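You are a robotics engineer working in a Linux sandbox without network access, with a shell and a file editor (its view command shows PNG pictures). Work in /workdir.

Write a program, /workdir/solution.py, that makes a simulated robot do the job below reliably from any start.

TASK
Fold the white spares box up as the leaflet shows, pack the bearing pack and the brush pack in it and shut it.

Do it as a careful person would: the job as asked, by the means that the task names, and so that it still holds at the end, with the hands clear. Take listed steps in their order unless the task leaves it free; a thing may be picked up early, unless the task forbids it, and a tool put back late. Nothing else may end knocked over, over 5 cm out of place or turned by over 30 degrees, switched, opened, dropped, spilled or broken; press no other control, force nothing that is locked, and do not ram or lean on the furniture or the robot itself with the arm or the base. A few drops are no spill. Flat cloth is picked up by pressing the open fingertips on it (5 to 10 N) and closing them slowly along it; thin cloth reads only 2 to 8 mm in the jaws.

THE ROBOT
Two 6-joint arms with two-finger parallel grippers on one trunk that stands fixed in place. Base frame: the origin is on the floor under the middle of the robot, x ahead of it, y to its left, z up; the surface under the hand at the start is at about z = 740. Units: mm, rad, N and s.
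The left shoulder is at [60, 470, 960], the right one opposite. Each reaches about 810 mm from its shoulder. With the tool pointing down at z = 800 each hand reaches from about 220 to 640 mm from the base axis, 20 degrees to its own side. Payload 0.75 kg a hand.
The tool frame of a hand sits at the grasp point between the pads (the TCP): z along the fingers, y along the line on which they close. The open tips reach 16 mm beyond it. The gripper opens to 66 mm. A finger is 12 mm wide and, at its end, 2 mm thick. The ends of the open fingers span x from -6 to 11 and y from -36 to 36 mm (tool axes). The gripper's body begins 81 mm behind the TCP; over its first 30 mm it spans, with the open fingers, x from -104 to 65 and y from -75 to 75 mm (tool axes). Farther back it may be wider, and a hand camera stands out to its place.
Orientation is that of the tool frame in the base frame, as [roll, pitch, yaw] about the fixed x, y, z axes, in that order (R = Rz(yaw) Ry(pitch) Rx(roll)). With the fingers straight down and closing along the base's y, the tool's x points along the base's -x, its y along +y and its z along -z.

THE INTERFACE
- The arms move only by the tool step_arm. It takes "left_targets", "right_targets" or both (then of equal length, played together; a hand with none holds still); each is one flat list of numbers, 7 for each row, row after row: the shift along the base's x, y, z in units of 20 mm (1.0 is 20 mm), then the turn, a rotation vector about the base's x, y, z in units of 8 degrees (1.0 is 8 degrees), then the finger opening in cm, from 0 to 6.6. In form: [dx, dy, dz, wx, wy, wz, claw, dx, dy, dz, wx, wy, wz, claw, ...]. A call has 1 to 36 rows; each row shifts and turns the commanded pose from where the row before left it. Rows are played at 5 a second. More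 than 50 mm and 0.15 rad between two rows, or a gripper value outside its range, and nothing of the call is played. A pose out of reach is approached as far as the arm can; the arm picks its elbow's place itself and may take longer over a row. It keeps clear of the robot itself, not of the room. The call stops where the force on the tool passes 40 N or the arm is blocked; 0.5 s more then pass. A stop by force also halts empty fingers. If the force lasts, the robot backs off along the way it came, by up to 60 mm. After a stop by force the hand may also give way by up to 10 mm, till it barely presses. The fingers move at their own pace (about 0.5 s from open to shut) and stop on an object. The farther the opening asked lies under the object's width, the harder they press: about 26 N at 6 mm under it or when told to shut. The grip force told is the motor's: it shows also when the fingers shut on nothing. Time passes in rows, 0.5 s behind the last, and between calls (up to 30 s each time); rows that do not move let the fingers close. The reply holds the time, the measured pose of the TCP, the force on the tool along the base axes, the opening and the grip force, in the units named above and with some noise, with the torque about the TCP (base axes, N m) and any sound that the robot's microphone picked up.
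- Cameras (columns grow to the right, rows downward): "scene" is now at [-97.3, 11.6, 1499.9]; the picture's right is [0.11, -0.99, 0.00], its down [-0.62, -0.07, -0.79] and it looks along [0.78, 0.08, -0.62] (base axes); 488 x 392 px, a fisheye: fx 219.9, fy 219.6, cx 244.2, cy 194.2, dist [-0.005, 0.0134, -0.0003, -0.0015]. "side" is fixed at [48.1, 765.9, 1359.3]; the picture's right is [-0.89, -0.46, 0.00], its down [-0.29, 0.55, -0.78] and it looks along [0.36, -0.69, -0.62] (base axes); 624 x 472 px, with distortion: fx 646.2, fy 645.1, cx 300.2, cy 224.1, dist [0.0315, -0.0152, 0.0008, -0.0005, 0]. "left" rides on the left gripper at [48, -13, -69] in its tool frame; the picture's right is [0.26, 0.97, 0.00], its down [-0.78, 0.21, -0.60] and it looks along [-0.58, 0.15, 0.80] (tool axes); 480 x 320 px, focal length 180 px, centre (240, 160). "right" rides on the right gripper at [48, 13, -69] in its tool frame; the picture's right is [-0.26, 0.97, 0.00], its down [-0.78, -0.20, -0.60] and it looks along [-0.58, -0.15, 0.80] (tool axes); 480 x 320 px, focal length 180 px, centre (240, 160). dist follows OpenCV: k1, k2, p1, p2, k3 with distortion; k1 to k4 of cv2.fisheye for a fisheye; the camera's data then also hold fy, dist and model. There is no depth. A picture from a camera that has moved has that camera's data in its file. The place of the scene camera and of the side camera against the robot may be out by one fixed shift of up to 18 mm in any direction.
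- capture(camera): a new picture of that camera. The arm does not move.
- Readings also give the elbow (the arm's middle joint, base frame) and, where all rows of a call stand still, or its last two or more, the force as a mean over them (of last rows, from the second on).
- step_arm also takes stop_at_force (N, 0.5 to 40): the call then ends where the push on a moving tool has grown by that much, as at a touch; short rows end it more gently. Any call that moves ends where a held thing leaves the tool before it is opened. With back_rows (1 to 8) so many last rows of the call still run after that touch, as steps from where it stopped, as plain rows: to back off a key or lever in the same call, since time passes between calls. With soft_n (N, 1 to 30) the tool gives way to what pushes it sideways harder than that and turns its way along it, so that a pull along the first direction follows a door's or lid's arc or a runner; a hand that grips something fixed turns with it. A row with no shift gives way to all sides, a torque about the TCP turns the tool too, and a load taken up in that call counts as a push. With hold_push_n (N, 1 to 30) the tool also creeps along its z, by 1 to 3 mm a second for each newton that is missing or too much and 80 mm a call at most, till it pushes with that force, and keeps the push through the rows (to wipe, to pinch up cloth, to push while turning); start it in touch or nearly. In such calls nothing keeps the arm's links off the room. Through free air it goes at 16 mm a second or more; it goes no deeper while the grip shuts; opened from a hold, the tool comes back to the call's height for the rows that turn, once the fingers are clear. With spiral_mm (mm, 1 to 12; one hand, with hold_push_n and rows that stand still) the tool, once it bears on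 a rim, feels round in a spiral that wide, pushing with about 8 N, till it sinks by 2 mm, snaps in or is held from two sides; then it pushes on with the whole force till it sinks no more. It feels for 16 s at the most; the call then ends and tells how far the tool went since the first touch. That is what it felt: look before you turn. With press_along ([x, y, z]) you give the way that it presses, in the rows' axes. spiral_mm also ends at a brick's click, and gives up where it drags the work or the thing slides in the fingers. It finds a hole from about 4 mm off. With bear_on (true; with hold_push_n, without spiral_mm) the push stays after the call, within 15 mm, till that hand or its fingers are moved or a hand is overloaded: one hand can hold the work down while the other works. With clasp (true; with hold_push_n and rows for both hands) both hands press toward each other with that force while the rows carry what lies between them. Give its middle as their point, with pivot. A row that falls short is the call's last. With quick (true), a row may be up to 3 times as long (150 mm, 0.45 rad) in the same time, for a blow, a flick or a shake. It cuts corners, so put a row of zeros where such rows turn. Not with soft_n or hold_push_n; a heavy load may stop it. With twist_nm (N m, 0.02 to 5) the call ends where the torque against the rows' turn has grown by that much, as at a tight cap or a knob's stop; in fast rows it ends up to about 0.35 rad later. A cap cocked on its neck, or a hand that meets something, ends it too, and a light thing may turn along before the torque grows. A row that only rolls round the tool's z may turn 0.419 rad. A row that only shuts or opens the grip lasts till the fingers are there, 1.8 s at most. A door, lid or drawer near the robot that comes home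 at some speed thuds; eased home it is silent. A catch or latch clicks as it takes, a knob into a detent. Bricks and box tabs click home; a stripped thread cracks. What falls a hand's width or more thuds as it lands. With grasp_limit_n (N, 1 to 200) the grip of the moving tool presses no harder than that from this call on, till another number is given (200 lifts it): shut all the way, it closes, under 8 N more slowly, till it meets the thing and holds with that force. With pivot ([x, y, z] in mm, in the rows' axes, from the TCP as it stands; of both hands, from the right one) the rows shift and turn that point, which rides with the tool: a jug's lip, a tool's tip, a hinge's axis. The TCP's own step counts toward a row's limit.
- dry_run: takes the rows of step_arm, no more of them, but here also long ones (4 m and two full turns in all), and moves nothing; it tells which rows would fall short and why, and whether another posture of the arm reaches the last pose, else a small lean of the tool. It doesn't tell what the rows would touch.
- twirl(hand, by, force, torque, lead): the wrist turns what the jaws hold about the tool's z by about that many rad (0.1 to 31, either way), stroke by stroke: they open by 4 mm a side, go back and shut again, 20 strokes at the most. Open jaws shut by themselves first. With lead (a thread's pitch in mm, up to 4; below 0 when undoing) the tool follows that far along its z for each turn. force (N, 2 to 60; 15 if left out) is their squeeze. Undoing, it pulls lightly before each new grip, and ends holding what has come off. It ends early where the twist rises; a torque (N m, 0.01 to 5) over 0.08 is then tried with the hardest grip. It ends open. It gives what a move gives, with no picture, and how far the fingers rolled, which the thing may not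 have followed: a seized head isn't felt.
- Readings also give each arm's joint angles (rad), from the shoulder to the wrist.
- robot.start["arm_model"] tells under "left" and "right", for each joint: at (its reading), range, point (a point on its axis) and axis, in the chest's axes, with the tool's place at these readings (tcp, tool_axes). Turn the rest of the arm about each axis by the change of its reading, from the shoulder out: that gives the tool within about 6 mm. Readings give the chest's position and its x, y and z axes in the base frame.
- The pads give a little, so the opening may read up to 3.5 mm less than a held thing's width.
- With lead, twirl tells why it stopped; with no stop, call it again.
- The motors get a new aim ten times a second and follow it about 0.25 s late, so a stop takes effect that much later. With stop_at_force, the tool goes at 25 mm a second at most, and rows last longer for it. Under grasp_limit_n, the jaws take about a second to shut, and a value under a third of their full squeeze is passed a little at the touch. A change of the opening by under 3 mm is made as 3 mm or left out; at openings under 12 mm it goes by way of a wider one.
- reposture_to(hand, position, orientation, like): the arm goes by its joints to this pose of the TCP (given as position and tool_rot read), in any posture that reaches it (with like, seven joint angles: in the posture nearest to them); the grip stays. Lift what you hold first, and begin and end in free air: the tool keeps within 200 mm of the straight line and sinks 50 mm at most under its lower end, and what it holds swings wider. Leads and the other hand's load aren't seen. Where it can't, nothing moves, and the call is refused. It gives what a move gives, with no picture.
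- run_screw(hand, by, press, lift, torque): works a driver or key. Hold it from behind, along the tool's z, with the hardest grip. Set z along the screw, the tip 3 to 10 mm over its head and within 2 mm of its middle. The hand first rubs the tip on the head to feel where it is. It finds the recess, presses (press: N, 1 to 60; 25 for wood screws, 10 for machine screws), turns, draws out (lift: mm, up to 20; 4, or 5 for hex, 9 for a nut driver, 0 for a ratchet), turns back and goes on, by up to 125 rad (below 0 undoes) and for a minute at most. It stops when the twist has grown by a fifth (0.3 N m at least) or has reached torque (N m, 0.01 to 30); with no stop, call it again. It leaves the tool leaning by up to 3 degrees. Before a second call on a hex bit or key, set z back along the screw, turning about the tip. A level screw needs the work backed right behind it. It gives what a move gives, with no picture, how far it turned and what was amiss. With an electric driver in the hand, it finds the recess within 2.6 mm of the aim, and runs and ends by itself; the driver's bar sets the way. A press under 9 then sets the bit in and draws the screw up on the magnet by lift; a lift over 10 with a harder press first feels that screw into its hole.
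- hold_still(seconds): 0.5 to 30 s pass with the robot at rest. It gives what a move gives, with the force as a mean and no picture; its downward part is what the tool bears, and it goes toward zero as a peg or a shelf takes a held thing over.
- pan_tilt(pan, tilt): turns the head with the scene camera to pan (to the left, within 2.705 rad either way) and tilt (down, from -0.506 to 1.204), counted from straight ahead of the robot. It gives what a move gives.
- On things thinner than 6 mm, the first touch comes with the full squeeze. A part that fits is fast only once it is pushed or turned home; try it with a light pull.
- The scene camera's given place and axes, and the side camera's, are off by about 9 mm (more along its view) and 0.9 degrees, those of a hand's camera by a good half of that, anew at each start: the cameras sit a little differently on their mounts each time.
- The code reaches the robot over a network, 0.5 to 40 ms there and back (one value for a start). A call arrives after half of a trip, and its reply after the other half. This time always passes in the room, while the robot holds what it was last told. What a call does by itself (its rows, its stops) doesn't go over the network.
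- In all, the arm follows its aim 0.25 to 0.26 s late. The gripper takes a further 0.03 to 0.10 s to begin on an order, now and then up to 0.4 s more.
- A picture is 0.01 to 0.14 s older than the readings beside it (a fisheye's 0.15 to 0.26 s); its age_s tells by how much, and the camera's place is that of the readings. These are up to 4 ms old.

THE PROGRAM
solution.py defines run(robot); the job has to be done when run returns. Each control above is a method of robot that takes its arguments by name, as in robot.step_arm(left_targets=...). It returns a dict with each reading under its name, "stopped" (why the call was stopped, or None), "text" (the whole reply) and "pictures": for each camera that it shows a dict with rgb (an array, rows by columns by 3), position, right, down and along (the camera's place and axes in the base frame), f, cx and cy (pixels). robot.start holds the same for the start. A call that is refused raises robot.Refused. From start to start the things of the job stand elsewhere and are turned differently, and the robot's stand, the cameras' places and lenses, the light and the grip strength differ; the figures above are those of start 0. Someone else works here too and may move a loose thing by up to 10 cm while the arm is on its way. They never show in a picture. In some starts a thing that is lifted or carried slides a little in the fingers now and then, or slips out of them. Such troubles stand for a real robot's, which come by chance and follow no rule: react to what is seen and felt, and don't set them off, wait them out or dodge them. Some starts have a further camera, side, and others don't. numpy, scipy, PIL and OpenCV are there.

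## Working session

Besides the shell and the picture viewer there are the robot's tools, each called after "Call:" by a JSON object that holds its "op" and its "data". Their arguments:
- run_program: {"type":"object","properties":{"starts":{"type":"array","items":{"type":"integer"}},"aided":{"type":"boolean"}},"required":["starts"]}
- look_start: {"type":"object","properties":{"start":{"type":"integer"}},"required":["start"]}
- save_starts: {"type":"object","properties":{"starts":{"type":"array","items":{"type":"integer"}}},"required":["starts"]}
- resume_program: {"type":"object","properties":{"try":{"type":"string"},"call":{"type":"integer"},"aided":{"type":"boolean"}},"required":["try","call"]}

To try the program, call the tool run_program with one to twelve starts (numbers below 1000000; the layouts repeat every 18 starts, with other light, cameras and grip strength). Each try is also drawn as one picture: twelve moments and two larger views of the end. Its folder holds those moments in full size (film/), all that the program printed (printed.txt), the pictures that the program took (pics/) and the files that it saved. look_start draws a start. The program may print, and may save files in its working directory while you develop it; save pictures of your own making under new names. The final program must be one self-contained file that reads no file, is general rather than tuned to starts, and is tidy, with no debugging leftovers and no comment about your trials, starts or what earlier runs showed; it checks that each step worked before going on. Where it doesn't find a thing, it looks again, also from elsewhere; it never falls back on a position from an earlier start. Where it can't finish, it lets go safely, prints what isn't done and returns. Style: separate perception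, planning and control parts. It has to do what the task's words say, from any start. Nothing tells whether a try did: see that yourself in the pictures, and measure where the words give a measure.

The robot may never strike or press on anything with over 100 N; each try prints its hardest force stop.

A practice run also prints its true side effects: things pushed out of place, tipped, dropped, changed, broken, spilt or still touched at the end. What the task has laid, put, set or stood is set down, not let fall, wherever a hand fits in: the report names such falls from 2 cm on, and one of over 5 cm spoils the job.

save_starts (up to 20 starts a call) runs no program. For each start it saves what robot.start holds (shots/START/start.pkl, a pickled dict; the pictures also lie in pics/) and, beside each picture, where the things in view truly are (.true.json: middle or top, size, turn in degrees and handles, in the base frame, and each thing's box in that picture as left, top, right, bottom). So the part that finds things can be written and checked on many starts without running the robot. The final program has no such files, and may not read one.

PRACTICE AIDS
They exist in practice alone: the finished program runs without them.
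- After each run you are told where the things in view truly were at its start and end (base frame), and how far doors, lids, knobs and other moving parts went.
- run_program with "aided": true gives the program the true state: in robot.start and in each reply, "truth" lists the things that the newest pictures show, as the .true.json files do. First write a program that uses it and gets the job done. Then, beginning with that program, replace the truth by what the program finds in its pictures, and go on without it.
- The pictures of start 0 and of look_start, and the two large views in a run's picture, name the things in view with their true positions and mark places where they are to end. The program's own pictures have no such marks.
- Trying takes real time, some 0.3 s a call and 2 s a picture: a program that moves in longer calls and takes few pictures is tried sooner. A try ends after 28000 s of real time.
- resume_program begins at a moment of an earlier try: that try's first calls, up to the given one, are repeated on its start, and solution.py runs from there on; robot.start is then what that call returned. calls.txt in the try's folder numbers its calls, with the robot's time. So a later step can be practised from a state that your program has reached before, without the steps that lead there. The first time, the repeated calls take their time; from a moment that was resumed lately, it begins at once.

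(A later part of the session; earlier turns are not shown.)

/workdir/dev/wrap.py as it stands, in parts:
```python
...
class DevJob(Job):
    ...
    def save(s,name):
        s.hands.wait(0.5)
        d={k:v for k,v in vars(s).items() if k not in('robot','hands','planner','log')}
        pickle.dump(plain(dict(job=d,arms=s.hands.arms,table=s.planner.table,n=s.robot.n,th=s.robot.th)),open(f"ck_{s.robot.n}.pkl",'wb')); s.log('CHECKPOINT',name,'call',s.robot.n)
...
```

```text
truly, at the start (base frame, mm): white spares box middle [464.0, 157.0, 741.0], turned 9.0 degrees; bearing pack middle [294.0, -107.0, 748.0], turned -16.0 degrees; white spares box inside top [463.0, 158.0, 743.0], turned 9.0 degrees; brush pack middle [549.0, -115.0, 748.0], turned -26.0 degrees; white spares box left side middle [356.0, 139.0, 741.0], turned to 0.0 degrees (shut 90.0, open 0.0); white spares box left back ear middle [339.0, 245.0, 741.0], turned to 0.0 degrees (shut 90.0, open 0.0); white spares box left front ear middle [374.0, 33.0, 741.0], turned to -0.0 degrees (shut 90.0, open 0.0); white spares box back wall middle [446.0, 265.0, 741.0], turned to -0.0 degrees (shut 90.0, open 0.0); white spares box front wall middle [482.0, 49.0, 741.0], turned to -0.0 degrees (shut 90.0, open 0.0); white spares box left lid wing middle [331.0, 354.0, 741.0], turned to 0.0 degrees (shut 90.0, open 0.0); white spares box inner wall middle [492.0, -12.0, 741.0], turned to 0.0 degrees (shut 90.0, open 0.0); white spares box wall top middle [487.0, 18.0, 741.0], turned to 0.0 degrees (shut 90.0, open 0.0); white spares box lid middle [429.0, 367.0, 741.0], turned to 0.0 degrees (shut 90.0, open 0.0); white spares box right side middle [571.0, 175.0, 741.0], turned to 0.0 degrees (shut 90.0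, open 0.0); white spares box right back ear middle [554.0, 281.0, 741.0], turned to 0.0 degrees (shut 90.0, open 0.0); white spares box right front ear middle [589.0, 69.0, 741.0], turned to -0.0 degrees (shut 90.0, open 0.0)
truly, at the end (base frame, mm): white spares box middle [388.0, -29.0, 741.0], turned 0.0 degrees; bearing pack middle [388.0, -49.0, 751.0], turned 1.0 degrees; white spares box inside top [388.0, -27.0, 743.0], turned 0.0 degrees; brush pack middle [386.0, 9.0, 751.0], turned 1.0 degrees; white spares box wall top middle [388.0, -107.0, 797.0], turned to 87.6 degrees (shut 90.0, open 0.0); white spares box left front ear middle [336.0, -107.0, 769.0], turned to 89.6 degrees (shut 90.0, open 0.0); white spares box front wall middle [388.0, -111.0, 769.0], turned to 89.5 degrees (shut 90.0, open 0.0); white spares box inner wall middle [388.0, -104.0, 770.0], turned to 91.7 degrees (shut 90.0, open 0.0); white spares box lid flap middle [388.0, -99.0, 768.0], turned to 85.5 degrees (shut 90.0, open 0.0); white spares box right front ear middle [440.0, -107.0, 769.0], turned to 89.6 degrees (shut 90.0, open 0.0); white spares box left back ear middle [336.0, 50.0, 769.0], turned to 89.5 degrees (shut 90.0, open 0.0); white spares box back wall middle [388.0, 54.0, 769.0], turned to 87.9 degrees (shut 90.0, open 0.0); white spares box left side middle [306.0, -29.0, 769.0], turned to 89.6 degrees (shut 90.0, open 0.0); white spares box right back ear middle [440.0, 50.0, 769.0], turned to 89.7 degrees (shut 90.0, open 0.0); white spares box left lid wing middle [312.0, -24.0, 772.0], turned to 93.1 degrees (shut 90.0, open 0.0); white spares box lid middle [388.0, -22.0, 794.0], turned to 94.3 degrees (shut 90.0, open 0.0)
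truly, parts that move: white spares box left side turns from 90 (shut) to 0 (open) degrees: 0 at the start, 0 to 144.5 on the way, 89.6 at the end; white spares box left back ear turns from 90 (shut) to 0 (open) degrees: 0 at the start, -22.9 to 151.7 on the way, 89.5 at the end; white spares box left front ear turns from 90 (shut) to 0 (open) degrees: -0 at the start, -22.9 to 150.3 on the way, 89.6 at the end; white spares box back wall turns from 90 (shut) to 0 (open) degrees: -0 at the start, -1.8 to 90.4 on the way, 87.9 at the end; white spares box front wall turns from 90 (shut) to 0 (open) degrees: -0 at the start, -0.2 to 90.5 on the way, 89.5 at the end; white spares box left lid wing turns from 90 (shut) to 0 (open) degrees: 0 at the start, 0 to 158.2 on the way, 93.1 at the end; white spares box inner wall turns from 90 (shut) to 0 (open) degrees: 0 at the start, 0 to 124.1 on the way, 91.7 at the end; white spares box wall top turns from 90 (shut) to 0 (open) degrees: 0 at the start, -0.1 to 89.5 on the way, 87.6 at the end
The box is folded, packed and shut.

start 132: the program ran to its end; ended at 1202 s after 597 calls; force stops 1, the hardest at 40 N; side effects: none; picture: runs/058_start132/film.png
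truly, at the start (base frame, mm): white spares box middle [321.0, 182.0, 741.0], turned 12.0 degrees; bearing pack middle [273.0, -161.0, 748.0], turned 5.0 degrees; white spares box inside top [321.0, 183.0, 743.0], turned 12.0 degrees; brush pack middle [328.0, -88.0, 748.0], turned 12.0 degrees; white spares box right side middle [428.0, 205.0, 741.0], turned to -0.0 degrees (shut 90.0, open 0.0); white spares box back wall middle [298.0, 288.0, 741.0], turned to -0.0 degrees (shut 90.0, open 0.0); white spares box right back ear middle [405.0, 310.0, 741.0], turned to 0.0 degrees (shut 90.0, open 0.0); white spares box front wall middle [344.0, 75.0, 741.0], turned to -0.0 degrees (shut 90.0, open 0.0); white spares box right front ear middle [450.0, 99.0, 741.0], turned to -0.0 degrees (shut 90.0, open 0.0); white spares box inner wall middle [357.0, 15.0, 741.0], turned to -0.0 degrees (shut 90.0, open 0.0); white spares box left front ear middle [237.0, 53.0, 741.0], turned to -0.0 degrees (shut 90.0, open 0.0); white spares box wall top middle [351.0, 45.0, 741.0], turned to -0.0 degrees (shut 90.0, open 0.0); white spares box left side middle [214.0, 158.0, 741.0], turned to -0.0 degrees (shut 90.0, open 0.0); white spares box left back ear middle [192.0, 264.0, 741.0], turned to 0.0 degrees (shut 90.0, open 0.0); white spares box lid middle [276.0, 390.0, 741.0], turned to -0.0 degrees (shut 90.0, open 0.0); white spares box right lid wing middle [371.0, 414.0, 741.0], turned to 0.0 degrees (shut 90.0, open 0.0)
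truly, at the end (base frame, mm): white spares box middle [380.0, -34.0, 741.0], turned -1.0 degrees; bearing pack middle [380.0, -51.0, 751.0], turned 0.0 degrees; white spares box inside top [380.0, -32.0, 743.0], turned -1.0 degrees; brush pack middle [378.0, 4.0, 751.0], turned -1.0 degrees; white spares box wall top middle [379.0, -112.0, 796.0], turned to 90.6 degrees (shut 90.0, open 0.0); white spares box left front ear middle [327.0, -111.0, 769.0], turned to 89.6 degrees (shut 90.0, open 0.0); white spares box front wall middle [379.0, -115.0, 769.0], turned to 89.5 degrees (shut 90.0, open 0.0); white spares box inner wall middle [379.0, -108.0, 769.0], turned to 88.7 degrees (shut 90.0, open 0.0); white spares box lid flap middle [380.0, -104.0, 768.0], turned to 85.4 degrees (shut 90.0, open 0.0); white spares box right front ear middle [432.0, -113.0, 769.0], turned to 89.6 degrees (shut 90.0, open 0.0); white spares box left back ear middle [329.0, 46.0, 769.0], turned to 89.5 degrees (shut 90.0, open 0.0); white spares box back wall middle [381.0, 49.0, 769.0], turned to 87.9 degrees (shut 90.0, open 0.0); white spares box left side middle [299.0, -33.0, 769.0], turned to 89.7 degrees (shut 90.0, open 0.0); white spares box left lid wing middle [305.0, -28.0, 772.0], turned to 93.7 degrees (shut 90.0, open 0.0); white spares box lid middle [380.0, -26.0, 794.0], turned to 94.4 degrees (shut 90.0, open 0.0); leaflet middle [687.0, 264.0, 873.0], turned -73.0 degrees
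truly, parts that move: white spares box right side turns from 90 (shut) to 0 (open) degrees: -0 at the start, -0 to 143.2 on the way, 89.7 at the end; white spares box back wall turns from 90 (shut) to 0 (open) degrees: -0 at the start, -1.9 to 90.5 on the way, 87.9 at the end; white spares box right back ear turns from 90 (shut) to 0 (open) degrees: 0 at the start, -18.8 to 154.8 on the way, 89.5 at the end; white spares box front wall turns from 90 (shut) to 0 (open) degrees: -0 at the start, -0.2 to 90.5 on the way, 89.5 at the end; white spares box right front ear turns from 90 (shut) to 0 (open) degrees: -0 at the start, -18.8 to 149.5 on the way, 89.6 at the end; white spares box inner wall turns from 90 (shut) to 0 (open) degrees: -0 at the start, -0 to 129 on the way, 88.7 at the end; white spares box left front ear turns from 90 (shut) to 0 (open) degrees: -0 at the start, -18.3 to 149.3 on the way, 89.6 at the end; white spares box wall top turns from 90 (shut) to 0 (open) degrees: -0 at the start, -0.1 to 92.4 on the way, 90.6 at the end
The box is folded, packed and shut.

start 133: the program ran to its end; ended at 1219 s after 610 calls; force stops 0; side effects: none; picture: runs/058_start133/film.png
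truly, at the start (base frame, mm): white spares box middle [476.0, 82.0, 741.0], turned 12.0 degrees; bearing pack middle [326.0, -228.0, 748.0], turned 3.0 degrees; white spares box inside top [475.0, 83.0, 743.0], turned 12.0 degrees; brush pack middle [459.0, -205.0, 748.0], turned 6.0 degrees; white spares box left side middle [369.0, 59.0, 741.0], turned to -0.0 degrees (shut 90.0, open 0.0); white spares box left back ear middle [346.0, 164.0, 741.0], turned to 0.0 degrees (shut 90.0, open 0.0); white spares box left front ear middle [392.0, -46.0, 741.0], turned to -0.0 degrees (shut 90.0, open 0.0); white spares box back wall middle [453.0, 189.0, 741.0], turned to -0.0 degrees (shut 90.0, open 0.0); white spares box left lid wing middle [334.0, 273.0, 741.0], turned to 0.0 degrees (shut 90.0, open 0.0); white spares box front wall middle [499.0, -25.0, 741.0], turned to -0.0 degrees (shut 90.0, open 0.0); white spares box wall top middle [506.0, -55.0, 741.0], turned to -0.0 degrees (shut 90.0, open 0.0); white spares box lid middle [430.0, 290.0, 741.0], turned to 0.0 degrees (shut 90.0, open 0.0); white spares box right side middle [582.0, 105.0, 741.0], turned to -0.0 degrees (shut 90.0, open 0.0); white spares box inner wall middle [512.0, -85.0, 741.0], turned to -0.0 degrees (shut 90.0, open 0.0); white spares box right back ear middle [559.0, 210.0, 741.0], turned to 0.0 degrees (shut 90.0, open 0.0); white spares box right front ear middle [605.0, 0.0, 741.0], turned to -0.0 degrees (shut 90.0, open 0.0)
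truly, at the end (base frame, mm): white spares box middle [386.0, -29.0, 741.0], turned 0.0 degrees; bearing pack middle [387.0, -48.0, 751.0], turned 0.0 degrees; white spares box inside top [386.0, -27.0, 743.0], turned 0.0 degrees; brush pack middle [386.0, 10.0, 751.0], turned 0.0 degrees; white spares box wall top middle [387.0, -108.0, 796.0], turned to 90.8 degrees (shut 90.0, open 0.0); white spares box left front ear middle [334.0, -108.0, 769.0], turned to 89.6 degrees (shut 90.0, open 0.0); white spares box front wall middle [387.0, -111.0, 769.0], turned to 89.5 degrees (shut 90.0, open 0.0); white spares box inner wall middle [387.0, -104.0, 769.0], turned to 88.5 degrees (shut 90.0, open 0.0); white spares box lid flap middle [387.0, -99.0, 768.0], turned to 85.6 degrees (shut 90.0, open 0.0); white spares box right front ear middle [439.0, -107.0, 769.0], turned to 89.6 degrees (shut 90.0, open 0.0); white spares box left back ear middle [334.0, 49.0, 769.0], turned to 89.5 degrees (shut 90.0, open 0.0); white spares box back wall middle [386.0, 53.0, 769.0], turned to 87.8 degrees (shut 90.0, open 0.0); white spares box right back ear middle [438.0, 50.0, 769.0], turned to 89.6 degrees (shut 90.0, open 0.0); white spares box left side middle [305.0, -30.0, 769.0], turned to 89.7 degrees (shut 90.0, open 0.0); white spares box left lid wing middle [311.0, -25.0, 772.0], turned to 93.8 degrees (shut 90.0, open 0.0); white spares box lid middle [386.0, -22.0, 794.0], turned to 94.2 degrees (shut 90.0, open 0.0)
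truly, parts that move: white spares box left side turns from 90 (shut) to 0 (open) degrees: -0 at the start, -0 to 144.4 on the way, 89.7 at the end; white spares box left back ear turns from 90 (shut) to 0 (open) degrees: 0 at the start, -21.9 to 149.8 on the way, 89.5 at the end; white spares box left front ear turns from 90 (shut) to 0 (open) degrees: -0 at the start, -21.9 to 149.6 on the way, 89.6 at the end; white spares box back wall turns from 90 (shut) to 0 (open) degrees: -0 at the start, -2 to 90.5 on the way, 87.8 at the end; white spares box left lid wing turns from 90 (shut) to 0 (open) degrees: 0 at the start, 0 to 159.2 on the way, 93.8 at the end; white spares box front wall turns from 90 (shut) to 0 (open) degrees: -0 at the start, -0.2 to 90.5 on the way, 89.5 at the end; white spares box wall top turns from 90 (shut) to 0 (open) degrees: -0 at the start, -0 to 92.6 on the way, 90.8 at the end; white spares box lid turns from 90 (shut) to 0 (open) degrees: 0 at the start, -0.7 to 94.2 on the way, 94.2 at the end
The box is folded, packed and shut.

start 134: the program ran to its end; ended at 1371 s after 662 calls; force stops 0; side effects: none; picture: runs/058_start134/film.png
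truly, at the start (base frame, mm): white spares box middle [402.0, 132.0, 741.0], turned -1.0 degrees; bearing pack middle [306.0, -244.0, 748.0], turned -44.0 degrees; white spares box inside top [402.0, 133.0, 743.0], turned -1.0 degrees; brush pack middle [502.0, -156.0, 748.0], turned 35.0 degrees; white spares box left side middle [293.0, 134.0, 741.0], turned to -0.0 degrees (shut 90.0, open 0.0); white spares box left front ear middle [290.0, 27.0, 741.0], turned to -0.0 degrees (shut 90.0, open 0.0); white spares box front wall middle [399.0, 23.0, 741.0], turned to -0.0 degrees (shut 90.0, open 0.0); white spares box wall top middle [399.0, -8.0, 741.0], turned to -0.0 degrees (shut 90.0, open 0.0); white spares box inner wall middle [398.0, -39.0, 741.0], turned to -0.0 degrees (shut 90.0, open 0.0); white spares box left back ear middle [296.0, 242.0, 741.0], turned to 0.0 degrees (shut 90.0, open 0.0); white spares box back wall middle [405.0, 241.0, 741.0], turned to -0.0 degrees (shut 90.0, open 0.0); white spares box right side middle [511.0, 129.0, 741.0], turned to -0.0 degrees (shut 90.0, open 0.0); white spares box right front ear middle [508.0, 22.0, 741.0], turned to -0.0 degrees (shut 90.0, open 0.0); white spares box right back ear middle [514.0, 237.0, 741.0], turned to 0.0 degrees (shut 90.0, open 0.0); white spares box lid middle [407.0, 345.0, 741.0], turned to 0.0 degrees (shut 90.0, open 0.0); white spares box left lid wing middle [309.0, 351.0, 741.0], turned to 0.0 degrees (shut 90.0, open 0.0)
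truly, at the end (base frame, mm): white spares box middle [385.0, -42.0, 741.0], turned -1.0 degrees; bearing pack middle [381.0, -64.0, 751.0], turned -2.0 degrees; white spares box inside top [385.0, -40.0, 743.0], turned -1.0 degrees; brush pack middle [387.0, -7.0, 751.0], turned -1.0 degrees; white spares box wall top middle [383.0, -120.0, 797.0], turned to 88.4 degrees (shut 90.0, open 0.0); white spares box left front ear middle [330.0, -119.0, 769.0], turned to 89.6 degrees (shut 90.0, open 0.0); white spares box front wall middle [382.0, -123.0, 769.0], turned to 89.5 degrees (shut 90.0, open 0.0); white spares box inner wall middle [383.0, -116.0, 770.0], turned to 90.8 degrees (shut 90.0, open 0.0); white spares box lid flap middle [383.0, -112.0, 769.0], turned to 86.0 degrees (shut 90.0, open 0.0); white spares box right front ear middle [435.0, -121.0, 769.0], turned to 89.6 degrees (shut 90.0, open 0.0); white spares box left back ear middle [334.0, 38.0, 769.0], turned to 89.5 degrees (shut 90.0, open 0.0); white spares box back wall middle [387.0, 41.0, 769.0], turned to 87.8 degrees (shut 90.0, open 0.0); white spares box left side middle [303.0, -39.0, 769.0], turned to 89.6 degrees (shut 90.0, open 0.0); white spares box lid middle [385.0, -34.0, 794.0], turned to 93.8 degrees (shut 90.0, open 0.0); white spares box left lid wing middle [311.0, -35.0, 773.0], turned to 97.8 degrees (shut 90.0, open 0.0); white spares box right back ear middle [439.0, 36.0, 769.0], turned to 89.5 degrees (shut 90.0, open 0.0)
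truly, parts that move: white spares box left side turns from 90 (shut) to 0 (open) degrees: -0 at the start, -0 to 146.6 on the way, 89.6 at the end; white spares box left front ear turns from 90 (shut) to 0 (open) degrees: -0 at the start, -27.9 to 149.8 on the way, 89.6 at the end; white spares box front wall turns from 90 (shut) to 0 (open) degrees: -0 at the start, -0.2 to 90.5 on the way, 89.5 at the end; white spares box wall top turns from 90 (shut) to 0 (open) degrees: -0 at the start, -0.4 to 90.4 on the way, 88.4 at the end; white spares box inner wall turns from 90 (shut) to 0 (open) degrees: -0 at the start, -0 to 137.6 on the way, 90.8 at the end; white spares box left back ear turns from 90 (shut) to 0 (open) degrees: 0 at the start, -27.9 to 147.4 on the way, 89.5 at the end; white spares box back wall turns from 90 (shut) to 0 (open) degrees: -0 at the start, -2.7 to 90.5 on the way, 87.8 at the end; white spares box right side turns from 90 (shut) to 0 (open) degrees: -0 at the start, -0 to 145.4 on the way, 89.7 at the end
The box is folded, packed and shut.

start 135: the program ran to its end; ended at 1352 s after 636 calls; force stops 1, the hardest at 40 N; side effects: none; picture: runs/058_start135/film.png
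truly, at the start (base frame, mm): white spares box middle [375.0, 45.0, 741.0], turned -5.0 degrees; bearing pack middle [303.0, -211.0, 748.0], turned 33.0 degrees; white spares box inside top [375.0, 47.0, 743.0], turned -5.0 degrees; brush pack middle [505.0, -218.0, 748.0], turned 4.0 degrees; white spares box left side middle [267.0, 56.0, 741.0], turned to -0.0 degrees (shut 90.0, open 0.0); white spares box left back ear middle [277.0, 163.0, 741.0], turned to 0.0 degrees (shut 90.0, open 0.0); white spares box left front ear middle [256.0, -51.0, 741.0], turned to -0.0 degrees (shut 90.0, open 0.0); white spares box back wall middle [386.0, 154.0, 741.0], turned to -0.0 degrees (shut 90.0, open 0.0); white spares box front wall middle [365.0, -63.0, 741.0], turned to -0.0 degrees (shut 90.0, open 0.0); white spares box wall top middle [362.0, -94.0, 741.0], turned to -0.0 degrees (shut 90.0, open 0.0); white spares box inner wall middle [359.0, -124.0, 741.0], turned to -0.0 degrees (shut 90.0, open 0.0); white spares box right side middle [484.0, 35.0, 741.0], turned to -0.0 degrees (shut 90.0, open 0.0); white spares box left lid wing middle [298.0, 270.0, 741.0], turned to 0.0 degrees (shut 90.0, open 0.0); white spares box lid middle [396.0, 258.0, 741.0], turned to 0.0 degrees (shut 90.0, open 0.0); white spares box right back ear middle [494.0, 142.0, 741.0], turned to 0.0 degrees (shut 90.0, open 0.0); white spares box right front ear middle [473.0, -72.0, 741.0], turned to -0.0 degrees (shut 90.0, open 0.0)
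truly, at the end (base frame, mm): white spares box middle [390.0, -31.0, 741.0], turned 0.0 degrees; bearing pack middle [389.0, -51.0, 751.0], turned 0.0 degrees; white spares box inside top [390.0, -30.0, 743.0], turned 0.0 degrees; brush pack middle [388.0, 4.0, 751.0], turned 0.0 degrees; white spares box wall top middle [390.0, -110.0, 797.0], turned to 89.5 degrees (shut 90.0, open 0.0); white spares box left front ear middle [337.0, -110.0, 769.0], turned to 89.6 degrees (shut 90.0, open 0.0); white spares box front wall middle [390.0, -113.0, 769.0], turned to 89.5 degrees (shut 90.0, open 0.0); white spares box inner wall middle [390.0, -106.0, 769.0], turned to 89.7 degrees (shut 90.0, open 0.0); white spares box lid flap middle [390.0, -102.0, 767.0], turned to 85.7 degrees (shut 90.0, open 0.0); white spares box right front ear middle [442.0, -110.0, 769.0], turned to 89.6 degrees (shut 90.0, open 0.0); white spares box left back ear middle [337.0, 47.0, 769.0], turned to 89.5 degrees (shut 90.0, open 0.0); white spares box back wall middle [389.0, 51.0, 769.0], turned to 88.3 degrees (shut 90.0, open 0.0); white spares box left side middle [308.0, -32.0, 769.0], turned to 89.6 degrees (shut 90.0, open 0.0); white spares box lid middle [389.0, -25.0, 793.0], turned to 94.2 degrees (shut 90.0, open 0.0); white spares box left lid wing middle [314.0, -27.0, 772.0], turned to 94.7 degrees (shut 90.0, open 0.0); white spares box right back ear middle [442.0, 47.0, 769.0], turned to 89.9 degrees (shut 90.0, open 0.0)
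truly, parts that move: white spares box left side turns from 90 (shut) to 0 (open) degrees: -0 at the start, -0 to 143.7 on the way, 89.6 at the end; white spares box left back ear turns from 90 (shut) to 0 (open) degrees: 0 at the start, -20.3 to 151.1 on the way, 89.5 at the end; white spares box left front ear turns from 90 (shut) to 0 (open) degrees: -0 at the start, -20.4 to 149.4 on the way, 89.6 at the end; white spares box back wall turns from 90 (shut) to 0 (open) degrees: -0 at the start, -1.8 to 90.5 on the way, 88.3 at the end; white spares box front wall turns from 90 (shut) to 0 (open) degrees: -0 at the start, -0.2 to 90.5 on the way, 89.5 at the end; white spares box wall top turns from 90 (shut) to 0 (open) degrees: -0 at the start, -0.1 to 91.6 on the way, 89.5 at the end; white spares box inner wall turns from 90 (shut) to 0 (open) degrees: -0 at the start, -0 to 132.1 on the way, 89.7 at the end; white spares box right side turns from 90 (shut) to 0 (open) degrees: -0 at the start, -0 to 143.1 on the way, 89.7 at the end
The box is folded, packed and shut.

start 136: the program ran to its end; ended at 1216 s after 588 calls; force stops 0; side effects: none; picture: runs/058_start136/film.png
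truly, at the start (base frame, mm): white spares box middle [417.0, 134.0, 741.0], turned -23.0 degrees; bearing pack middle [373.0, -210.0, 748.0], turned -40.0 degrees; white spares box inside top [417.0, 136.0, 743.0], turned -23.0 degrees; brush pack middle [493.0, -236.0, 748.0], turned 5.0 degrees; white spares box left side middle [316.0, 177.0, 741.0], turned to -0.0 degrees (shut 90.0, open 0.0); white spares box left back ear middle [358.0, 276.0, 741.0], turned to 0.0 degrees (shut 90.0, open 0.0); white spares box back wall middle [459.0, 235.0, 741.0], turned to -0.0 degrees (shut 90.0, open 0.0); white spares box inner wall middle [350.0, -23.0, 741.0], turned to -0.0 degrees (shut 90.0, open 0.0); white spares box left front ear middle [274.0, 78.0, 741.0], turned to -0.0 degrees (shut 90.0, open 0.0); white spares box front wall middle [374.0, 33.0, 741.0], turned to -0.0 degrees (shut 90.0, open 0.0); white spares box wall top middle [362.0, 5.0, 741.0], turned to -0.0 degrees (shut 90.0, open 0.0); white spares box right side middle [517.0, 91.0, 741.0], turned to -0.0 degrees (shut 90.0, open 0.0); white spares box left lid wing middle [411.0, 372.0, 741.0], turned to 0.0 degrees (shut 90.0, open 0.0); white spares box right back ear middle [559.0, 191.0, 741.0], turned to 0.0 degrees (shut 90.0, open 0.0); white spares box lid middle [500.0, 330.0, 741.0], turned to 0.0 degrees (shut 90.0, open 0.0); white spares box right front ear middle [475.0, -8.0, 741.0], turned to -0.0 degrees (shut 90.0, open 0.0)
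truly, at the end (base frame, mm): white spares box middle [384.0, -29.0, 741.0], turned 0.0 degrees; bearing pack middle [385.0, -49.0, 751.0], turned 1.0 degrees; white spares box inside top [384.0, -27.0, 743.0], turned 0.0 degrees; brush pack middle [382.0, 9.0, 751.0], turned 0.0 degrees; white spares box wall top middle [385.0, -108.0, 797.0], turned to 88.5 degrees (shut 90.0, open 0.0); white spares box left front ear middle [333.0, -108.0, 769.0], turned to 89.6 degrees (shut 90.0, open 0.0); white spares box front wall middle [385.0, -111.0, 769.0], turned to 89.5 degrees (shut 90.0, open 0.0); white spares box inner wall middle [385.0, -104.0, 770.0], turned to 90.8 degrees (shut 90.0, open 0.0); white spares box lid flap middle [385.0, -99.0, 768.0], turned to 85.7 degrees (shut 90.0, open 0.0); white spares box right front ear middle [437.0, -107.0, 769.0], turned to 89.6 degrees (shut 90.0, open 0.0); white spares box left back ear middle [331.0, 49.0, 769.0], turned to 89.8 degrees (shut 90.0, open 0.0); white spares box back wall middle [383.0, 53.0, 769.0], turned to 87.8 degrees (shut 90.0, open 0.0); white spares box left side middle [302.0, -30.0, 769.0], turned to 89.7 degrees (shut 90.0, open 0.0); white spares box right back ear middle [436.0, 50.0, 769.0], turned to 89.7 degrees (shut 90.0, open 0.0); white spares box left lid wing middle [308.0, -25.0, 772.0], turned to 91.9 degrees (shut 90.0, open 0.0); white spares box lid middle [384.0, -22.0, 794.0], turned to 94.1 degrees (shut 90.0, open 0.0)
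truly, parts that move: white spares box left side turns from 90 (shut) to 0 (open) degrees: -0 at the start, -0 to 142.7 on the way, 89.7 at the end; white spares box left back ear turns from 90 (shut) to 0 (open) degrees: 0 at the start, -17.8 to 153.3 on the way, 89.8 at the end; white spares box back wall turns from 90 (shut) to 0 (open) degrees: -0 at the start, -1.7 to 90.5 on the way, 87.8 at the end; white spares box inner wall turns from 90 (shut) to 0 (open) degrees: -0 at the start, -0 to 124.7 on the way, 90.8 at the end; white spares box left front ear turns from 90 (shut) to 0 (open) degrees: -0 at the start, -17.9 to 149 on the way, 89.6 at the end; white spares box front wall turns from 90 (shut) to 0 (open) degrees: -0 at the start, -0.2 to 90.5 on the way, 89.5 at the end; white spares box wall top turns from 90 (shut) to 0 (open) degrees: -0 at the start, -0 to 90.5 on the way, 88.5 at the end; white spares box right side turns from 90 (shut) to 0 (open) degrees: -0 at the start, -0 to 138.1 on the way, 89.7 at the end
The box is folded, packed and shut.

start 137: the program ran to its end; ended at 1269 s after 612 calls; force stops 0; side effects: none; picture: runs/058_start137/film.png
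truly, at the start (base frame, mm): white spares box middle [442.0, 63.0, 741.0], turned -8.0 degrees; bearing pack middle [268.0, -186.0, 748.0], turned 13.0 degrees; white spares box inside top [442.0, 64.0, 743.0], turned -8.0 degrees; brush pack middle [393.0, -234.0, 748.0], turned -9.0 degrees; white spares box left side middle [334.0, 78.0, 741.0], turned to -0.0 degrees (shut 90.0, open 0.0); white spares box left front ear middle [319.0, -28.0, 741.0], turned to -0.0 degrees (shut 90.0, open 0.0); white spares box left back ear middle [350.0, 185.0, 741.0], turned to 0.0 degrees (shut 90.0, open 0.0); white spares box front wall middle [426.0, -46.0, 741.0], turned to -0.0 degrees (shut 90.0, open 0.0); white spares box wall top middle [422.0, -76.0, 741.0], turned to -0.0 degrees (shut 90.0, open 0.0); white spares box inner wall middle [417.0, -106.0, 741.0], turned to -0.0 degrees (shut 90.0, open 0.0); white spares box back wall middle [458.0, 171.0, 741.0], turned to -0.0 degrees (shut 90.0, open 0.0); white spares box left lid wing middle [376.0, 291.0, 741.0], turned to 0.0 degrees (shut 90.0, open 0.0); white spares box right side middle [550.0, 47.0, 741.0], turned to -0.0 degrees (shut 90.0, open 0.0); white spares box right front ear middle [534.0, -60.0, 741.0], turned to -0.0 degrees (shut 90.0, open 0.0); white spares box lid middle [473.0, 274.0, 741.0], turned to 0.0 degrees (shut 90.0, open 0.0); white spares box right back ear middle [566.0, 153.0, 741.0], turned to 0.0 degrees (shut 90.0, open 0.0)
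truly, at the end (base frame, mm): white spares box middle [391.0, -5.0, 741.0], turned 0.0 degrees; bearing pack middle [389.0, -26.0, 751.0], turned 0.0 degrees; white spares box inside top [391.0, -3.0, 743.0], turned 0.0 degrees; brush pack middle [390.0, 33.0, 751.0], turned -1.0 degrees; white spares box wall top middle [391.0, -83.0, 797.0], turned to 89.4 degrees (shut 90.0, open 0.0); white spares box left front ear middle [339.0, -83.0, 769.0], turned to 89.6 degrees (shut 90.0, open 0.0); white spares box front wall middle [391.0, -86.0, 769.0], turned to 89.5 degrees (shut 90.0, open 0.0); white spares box left back ear middle [340.0, 74.0, 769.0], turned to 89.5 degrees (shut 90.0, open 0.0); white spares box inner wall middle [391.0, -79.0, 769.0], turned to 89.8 degrees (shut 90.0, open 0.0); white spares box back wall middle [392.0, 78.0, 769.0], turned to 87.8 degrees (shut 90.0, open 0.0); white spares box lid flap middle [391.0, -75.0, 769.0], turned to 85.8 degrees (shut 90.0, open 0.0); white spares box right front ear middle [443.0, -83.0, 769.0], turned to 89.6 degrees (shut 90.0, open 0.0); white spares box right back ear middle [444.0, 74.0, 769.0], turned to 89.5 degrees (shut 90.0, open 0.0)
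truly, parts that move: white spares box left side turns from 90 (shut) to 0 (open) degrees: -0 at the start, -0 to 142.6 on the way, 89.6 at the end; white spares box left front ear turns from 90 (shut) to 0 (open) degrees: -0 at the start, -17.2 to 149.6 on the way, 89.6 at the end; white spares box left back ear turns from 90 (shut) to 0 (open) degrees: 0 at the start, -17.2 to 150.6 on the way, 89.5 at the end; white spares box front wall turns from 90 (shut) to 0 (open) degrees: -0 at the start, -1.3 to 90.5 on the way, 89.5 at the end; white spares box wall top turns from 90 (shut) to 0 (open) degrees: -0 at the start, -3.6 to 91.4 on the way, 89.4 at the end; white spares box inner wall turns from 90 (shut) to 0 (open) degrees: -0 at the start, -0 to 131 on the way, 89.8 at the end; white spares box back wall turns from 90 (shut) to 0 (open) degrees: -0 at the start, -1.6 to 90.5 on the way, 87.8 at the end; white spares box left lid wing turns from 90 (shut) to 0 (open) degrees: 0 at the start, 0 to 156.5 on the way, 92.8 at the end
The box is folded, packed and shut.
```

```bash
cd /workdir && ls runs/058_start137/ runs/058_start137/film; ls runs/058_start137/pics | tail -4; python - <<'EOF'
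from PIL import Image, ImageDraw
import glob
ims=[]
for d in sorted(glob.glob('runs/058_start*')):
    f=sorted(p for p in glob.glob(d+'/pics/*.png') if 'left' in p or 'right' in p)[-1]
    im=Image.open(f).convert('RGB').crop((60,0,420,220)).resize((450,275))
    ImageDraw.Draw(im).text((4,4),d[-3:],fill=(255,0,0)); ims.append(im)
M=Image.new('RGB',(450*4,275*3))
for i,im in enumerate(ims): M.paste(im,(450*(i%4),275*(i//4)))
M.save('tmp/m058.png')
EOF
```

```text
runs/058_start137/:
calls.txt
film
film.png
pics
printed.txt
solution.py

runs/058_start137/film:
00_0s.png
01_60s.png
02_106s.png
03_199s.png
04_367s.png
05_484s.png
06_617s.png
07_806s.png
08_1035s.png
09_1092s.png
10_1146s.png
11_1269s.png
636_right.json
636_right.png
663_left.json
663_left.png
```

View /workdir/tmp/m058.png

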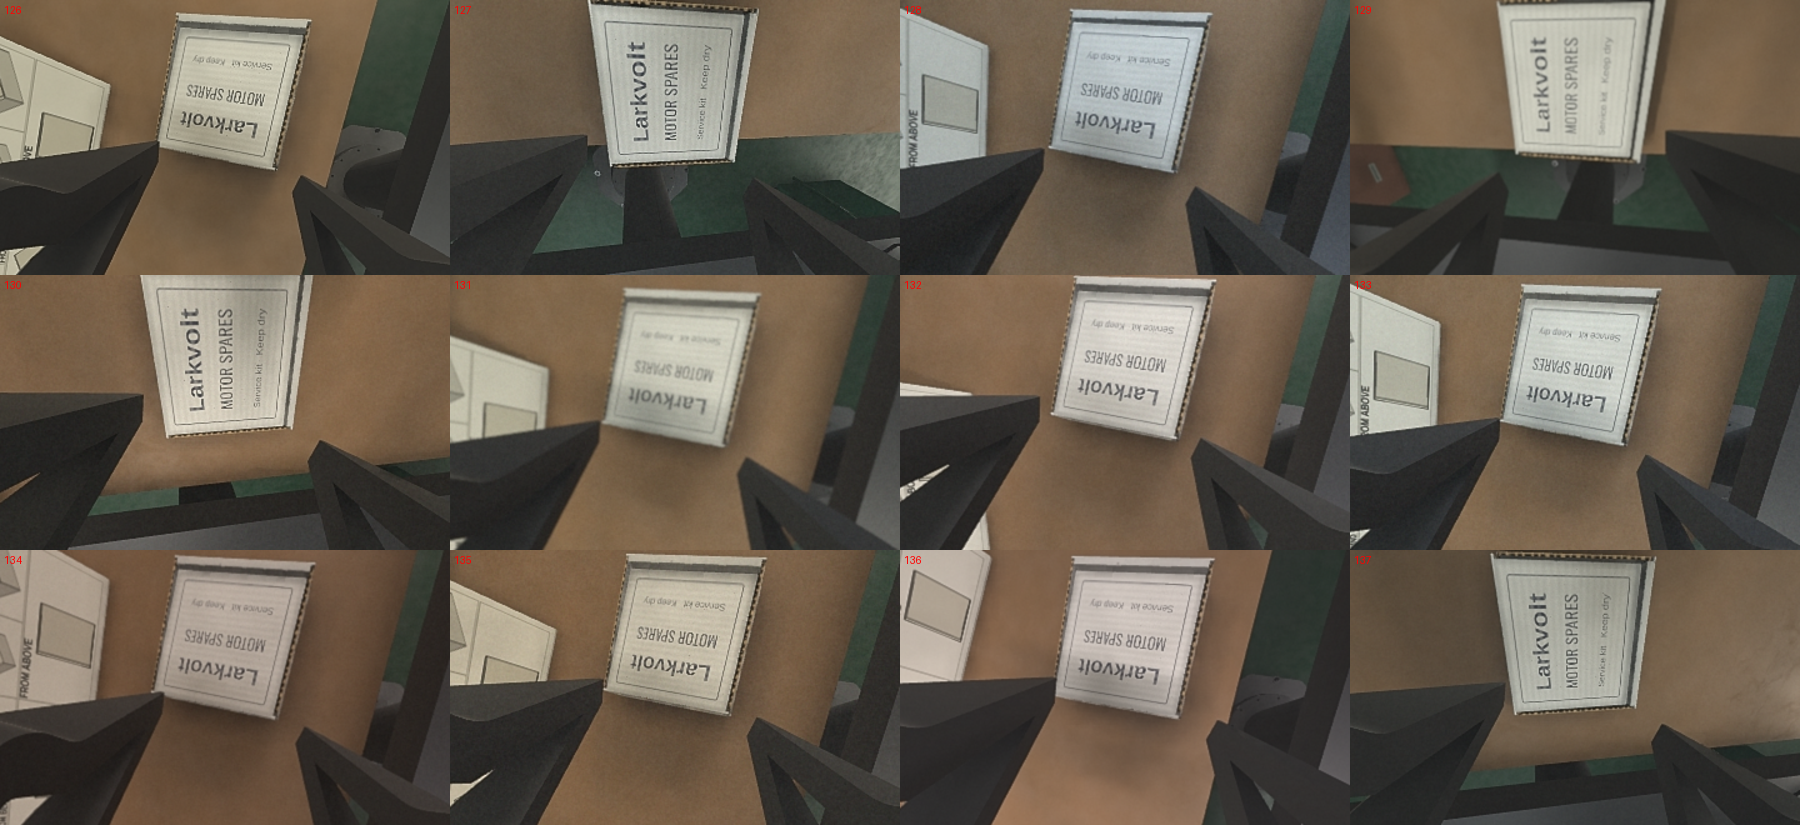

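View /workdir/runs/058_start137/film.png

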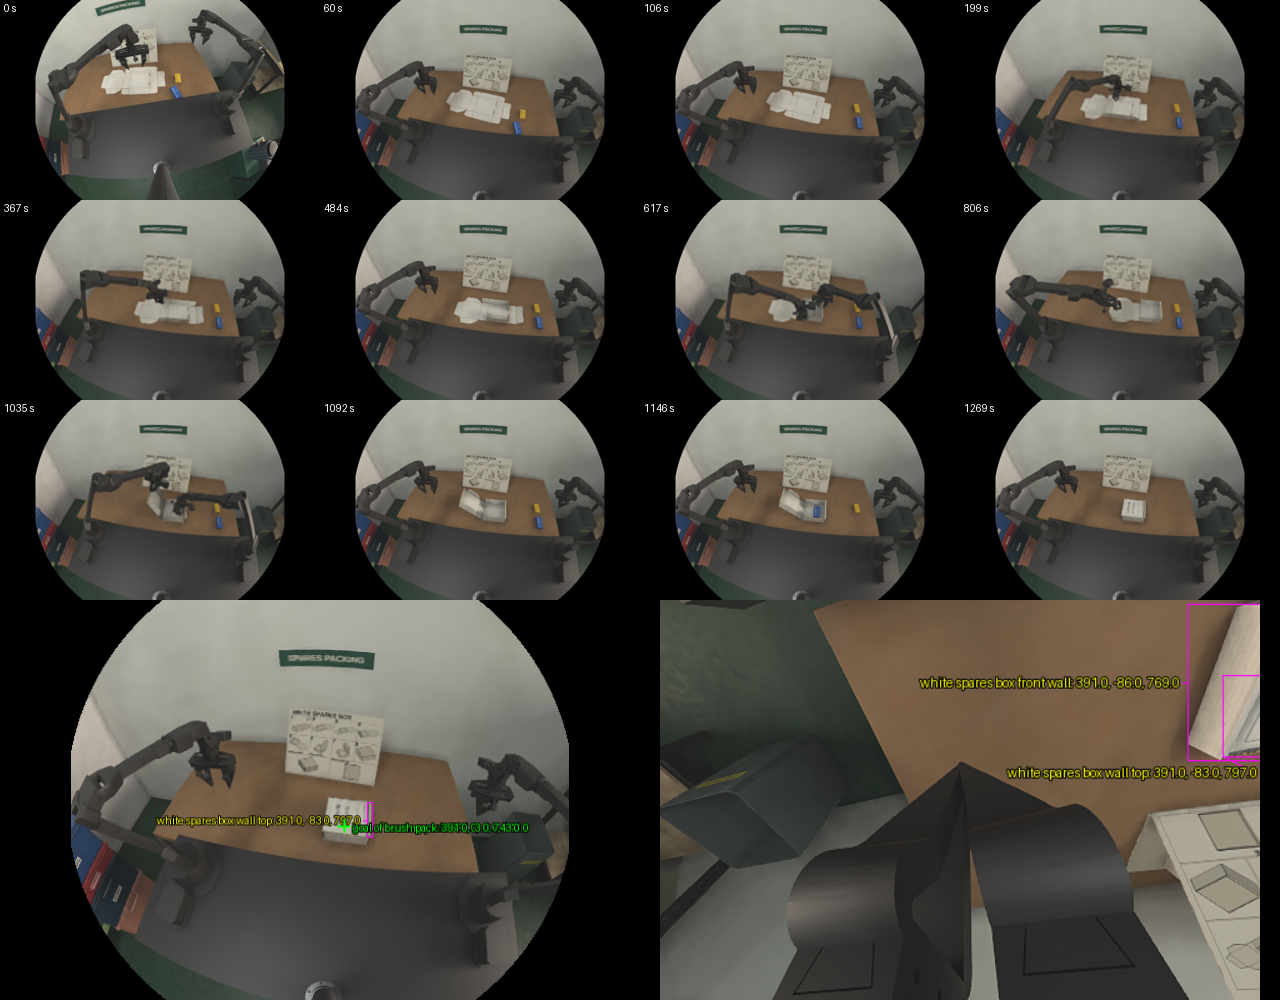

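Call:
{"op": "run_program", "data": {"starts": [138,139,140,141,142,143,156,157,158,159,160,161], "aided": false}}

```text
start 138: the program ran to its end; ended at 1217 s after 588 calls; force stops 0; side effects: none; picture: runs/059_start138/film.png
truly, at the start (base frame, mm): white spares box middle [424.0, 135.0, 741.0], turned 27.0 degrees; bearing pack middle [322.0, -236.0, 748.0], turned -19.0 degrees; white spares box inside top [423.0, 137.0, 743.0], turned 27.0 degrees; brush pack middle [319.0, -84.0, 748.0], turned -12.0 degrees; white spares box left front ear middle [375.0, -10.0, 741.0], turned to -0.0 degrees (shut 90.0, open 0.0); white spares box left side middle [327.0, 86.0, 741.0], turned to -0.0 degrees (shut 90.0, open 0.0); white spares box left back ear middle [279.0, 182.0, 741.0], turned to 0.0 degrees (shut 90.0, open 0.0); white spares box back wall middle [375.0, 233.0, 741.0], turned to -0.0 degrees (shut 90.0, open 0.0); white spares box inner wall middle [501.0, -17.0, 741.0], turned to -0.0 degrees (shut 90.0, open 0.0); white spares box wall top middle [487.0, 10.0, 741.0], turned to -0.0 degrees (shut 90.0, open 0.0); white spares box front wall middle [473.0, 37.0, 741.0], turned to -0.0 degrees (shut 90.0, open 0.0); white spares box left lid wing middle [239.0, 285.0, 741.0], turned to 0.0 degrees (shut 90.0, open 0.0); white spares box lid middle [329.0, 326.0, 741.0], turned to 0.0 degrees (shut 90.0, open 0.0); white spares box right side middle [522.0, 184.0, 741.0], turned to -0.0 degrees (shut 90.0, open 0.0); white spares box right back ear middle [473.0, 280.0, 741.0], turned to 0.0 degrees (shut 90.0, open 0.0); white spares box right lid wing middle [415.0, 373.0, 741.0], turned to 0.0 degrees (shut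 90.0, open 0.0)
truly, at the end (base frame, mm): white spares box middle [391.0, -38.0, 741.0], turned -1.0 degrees; bearing pack middle [388.0, -58.0, 751.0], turned -1.0 degrees; white spares box inside top [391.0, -37.0, 743.0], turned -1.0 degrees; brush pack middle [393.0, -2.0, 751.0], turned -1.0 degrees; white spares box wall top middle [389.0, -117.0, 796.0], turned to 91.6 degrees (shut 90.0, open 0.0); white spares box left front ear middle [337.0, -116.0, 769.0], turned to 89.6 degrees (shut 90.0, open 0.0); white spares box front wall middle [389.0, -120.0, 769.0], turned to 89.5 degrees (shut 90.0, open 0.0); white spares box inner wall middle [390.0, -113.0, 769.0], turned to 87.6 degrees (shut 90.0, open 0.0); white spares box lid flap middle [390.0, -109.0, 769.0], turned to 86.1 degrees (shut 90.0, open 0.0); white spares box right front ear middle [442.0, -118.0, 769.0], turned to 89.6 degrees (shut 90.0, open 0.0); white spares box left back ear middle [340.0, 41.0, 769.0], turned to 89.5 degrees (shut 90.0, open 0.0); white spares box back wall middle [392.0, 44.0, 769.0], turned to 87.8 degrees (shut 90.0, open 0.0); white spares box left side middle [309.0, -37.0, 769.0], turned to 89.7 degrees (shut 90.0, open 0.0); white spares box left lid wing middle [314.0, -33.0, 773.0], turned to 91.0 degrees (shut 90.0, open 0.0); white spares box lid middle [391.0, -31.0, 794.0], turned to 93.7 degrees (shut 90.0, open 0.0); white spares box right back ear middle [445.0, 39.0, 769.0], turned to 89.5 degrees (shut 90.0, open 0.0)
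truly, parts that move: white spares box left front ear turns from 90 (shut) to 0 (open) degrees: -0 at the start, -18.9 to 149.6 on the way, 89.6 at the end; white spares box left side turns from 90 (shut) to 0 (open) degrees: -0 at the start, -0 to 143.1 on the way, 89.7 at the end; white spares box left back ear turns from 90 (shut) to 0 (open) degrees: 0 at the start, -18.9 to 147.2 on the way, 89.5 at the end; white spares box back wall turns from 90 (shut) to 0 (open) degrees: -0 at the start, -2.2 to 90.5 on the way, 87.8 at the end; white spares box inner wall turns from 90 (shut) to 0 (open) degrees: -0 at the start, -0 to 133.3 on the way, 87.6 at the end; white spares box wall top turns from 90 (shut) to 0 (open) degrees: -0 at the start, -1.7 to 93.8 on the way, 91.6 at the end; white spares box front wall turns from 90 (shut) to 0 (open) degrees: -0 at the start, -0.3 to 90.5 on the way, 89.5 at the end; white spares box left lid wing turns from 90 (shut) to 0 (open) degrees: 0 at the start, 0 to 165.8 on the way, 91 at the end
The box is folded, packed and shut.

start 139: the program ran to its end; ended at 1343 s after 636 calls; force stops 0; side effects: none; picture: runs/059_start139/film.png
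truly, at the start (base frame, mm): white spares box middle [391.0, 78.0, 741.0], turned -28.0 degrees; bearing pack middle [336.0, -176.0, 748.0], turned 31.0 degrees; white spares box inside top [392.0, 79.0, 743.0], turned -28.0 degrees; brush pack middle [547.0, -171.0, 748.0], turned 20.0 degrees; white spares box back wall middle [443.0, 174.0, 741.0], turned to 0.0 degrees (shut 90.0, open 0.0); white spares box left back ear middle [346.0, 224.0, 741.0], turned to 0.0 degrees (shut 90.0, open 0.0); white spares box left side middle [295.0, 130.0, 741.0], turned to -0.0 degrees (shut 90.0, open 0.0); white spares box lid middle [492.0, 266.0, 741.0], turned to 0.0 degrees (shut 90.0, open 0.0); white spares box left lid wing middle [408.0, 315.0, 741.0], turned to 0.0 degrees (shut 90.0, open 0.0); white spares box right back ear middle [538.0, 121.0, 741.0], turned to 0.0 degrees (shut 90.0, open 0.0); white spares box right side middle [487.0, 26.0, 741.0], turned to 0.0 degrees (shut 90.0, open 0.0); white spares box front wall middle [339.0, -18.0, 742.0], turned to 0.0 degrees (shut 90.0, open 0.0); white spares box left front ear middle [244.0, 35.0, 742.0], turned to -0.0 degrees (shut 90.0, open 0.0); white spares box right lid wing middle [581.0, 222.0, 741.0], turned to 0.0 degrees (shut 90.0, open 0.0); white spares box wall top middle [325.0, -46.0, 742.0], turned to 0.0 degrees (shut 90.0, open 0.0); white spares box lid flap middle [540.0, 353.0, 741.0], turned to 0.0 degrees (shut 90.0, open 0.0)
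truly, at the end (base frame, mm): white spares box middle [390.0, -30.0, 741.0], turned 1.0 degrees; bearing pack middle [392.0, -52.0, 751.0], turned 4.0 degrees; white spares box inside top [390.0, -28.0, 743.0], turned 1.0 degrees; brush pack middle [389.0, 7.0, 751.0], turned 2.0 degrees; white spares box wall top middle [391.0, -109.0, 797.0], turned to 89.6 degrees (shut 90.0, open 0.0); white spares box left front ear middle [339.0, -109.0, 769.0], turned to 89.6 degrees (shut 90.0, open 0.0); white spares box front wall middle [391.0, -112.0, 769.0], turned to 89.5 degrees (shut 90.0, open 0.0); white spares box inner wall middle [391.0, -105.0, 769.0], turned to 89.7 degrees (shut 90.0, open 0.0); white spares box lid flap middle [391.0, -100.0, 768.0], turned to 85.8 degrees (shut 90.0, open 0.0); white spares box right front ear middle [444.0, -108.0, 769.0], turned to 89.6 degrees (shut 90.0, open 0.0); white spares box left back ear middle [337.0, 47.0, 769.0], turned to 90.3 degrees (shut 90.0, open 0.0); white spares box back wall middle [389.0, 53.0, 769.0], turned to 87.9 degrees (shut 90.0, open 0.0); white spares box left side middle [309.0, -31.0, 769.0], turned to 89.6 degrees (shut 90.0, open 0.0); white spares box left lid wing middle [314.0, -26.0, 773.0], turned to 90.5 degrees (shut 90.0, open 0.0); white spares box right back ear middle [442.0, 49.0, 769.0], turned to 89.9 degrees (shut 90.0, open 0.0); white spares box lid middle [390.0, -23.0, 794.0], turned to 94.0 degrees (shut 90.0, open 0.0)
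truly, parts that move: white spares box back wall turns from 90 (shut) to 0 (open) degrees: 0 at the start, -1.7 to 90.5 on the way, 87.9 at the end; white spares box left back ear turns from 90 (shut) to 0 (open) degrees: 0 at the start, -18.7 to 154.4 on the way, 90.3 at the end; white spares box left side turns from 90 (shut) to 0 (open) degrees: -0 at the start, -0 to 143 on the way, 89.6 at the end; white spares box lid turns from 90 (shut) to 0 (open) degrees: 0 at the start, -0.5 to 94.2 on the way, 94 at the end; white spares box left lid wing turns from 90 (shut) to 0 (open) degrees: 0 at the start, 0 to 152.7 on the way, 90.5 at the end; white spares box right back ear turns from 90 (shut) to 0 (open) degrees: 0 at the start, -13.3 to 154.8 on the way, 89.9 at the end; white spares box right side turns from 90 (shut) to 0 (open) degrees: 0 at the start, 0 to 141.2 on the way, 89.6 at the end; white spares box front wall turns from 90 (shut) to 0 (open) degrees: 0 at the start, -0.2 to 90.5 on the way, 89.5 at the end
The box is folded, packed and shut.

start 140: the program ran to its end; ended at 1207 s after 585 calls; force stops 0; side effects: none; picture: runs/059_start140/film.png
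truly, at the start (base frame, mm): white spares box middle [452.0, 123.0, 741.0], turned -4.0 degrees; bearing pack middle [291.0, -177.0, 748.0], turned -34.0 degrees; white spares box inside top [452.0, 124.0, 743.0], turned -4.0 degrees; brush pack middle [464.0, -177.0, 748.0], turned -28.0 degrees; white spares box left side middle [343.0, 130.0, 741.0], turned to -0.0 degrees (shut 90.0, open 0.0); white spares box left front ear middle [337.0, 22.0, 741.0], turned to -0.0 degrees (shut 90.0, open 0.0); white spares box front wall middle [445.0, 14.0, 741.0], turned to -0.0 degrees (shut 90.0, open 0.0); white spares box wall top middle [443.0, -17.0, 741.0], turned to -0.0 degrees (shut 90.0, open 0.0); white spares box left back ear middle [350.0, 237.0, 741.0], turned to 0.0 degrees (shut 90.0, open 0.0); white spares box inner wall middle [441.0, -48.0, 741.0], turned to -0.0 degrees (shut 90.0, open 0.0); white spares box back wall middle [459.0, 232.0, 741.0], turned to -0.0 degrees (shut 90.0, open 0.0); white spares box right side middle [561.0, 116.0, 741.0], turned to -0.0 degrees (shut 90.0, open 0.0); white spares box right front ear middle [554.0, 8.0, 741.0], turned to -0.0 degrees (shut 90.0, open 0.0); white spares box left lid wing middle [368.0, 345.0, 741.0], turned to 0.0 degrees (shut 90.0, open 0.0); white spares box right back ear middle [568.0, 223.0, 741.0], turned to 0.0 degrees (shut 90.0, open 0.0); white spares box lid middle [466.0, 335.0, 741.0], turned to 0.0 degrees (shut 90.0, open 0.0)
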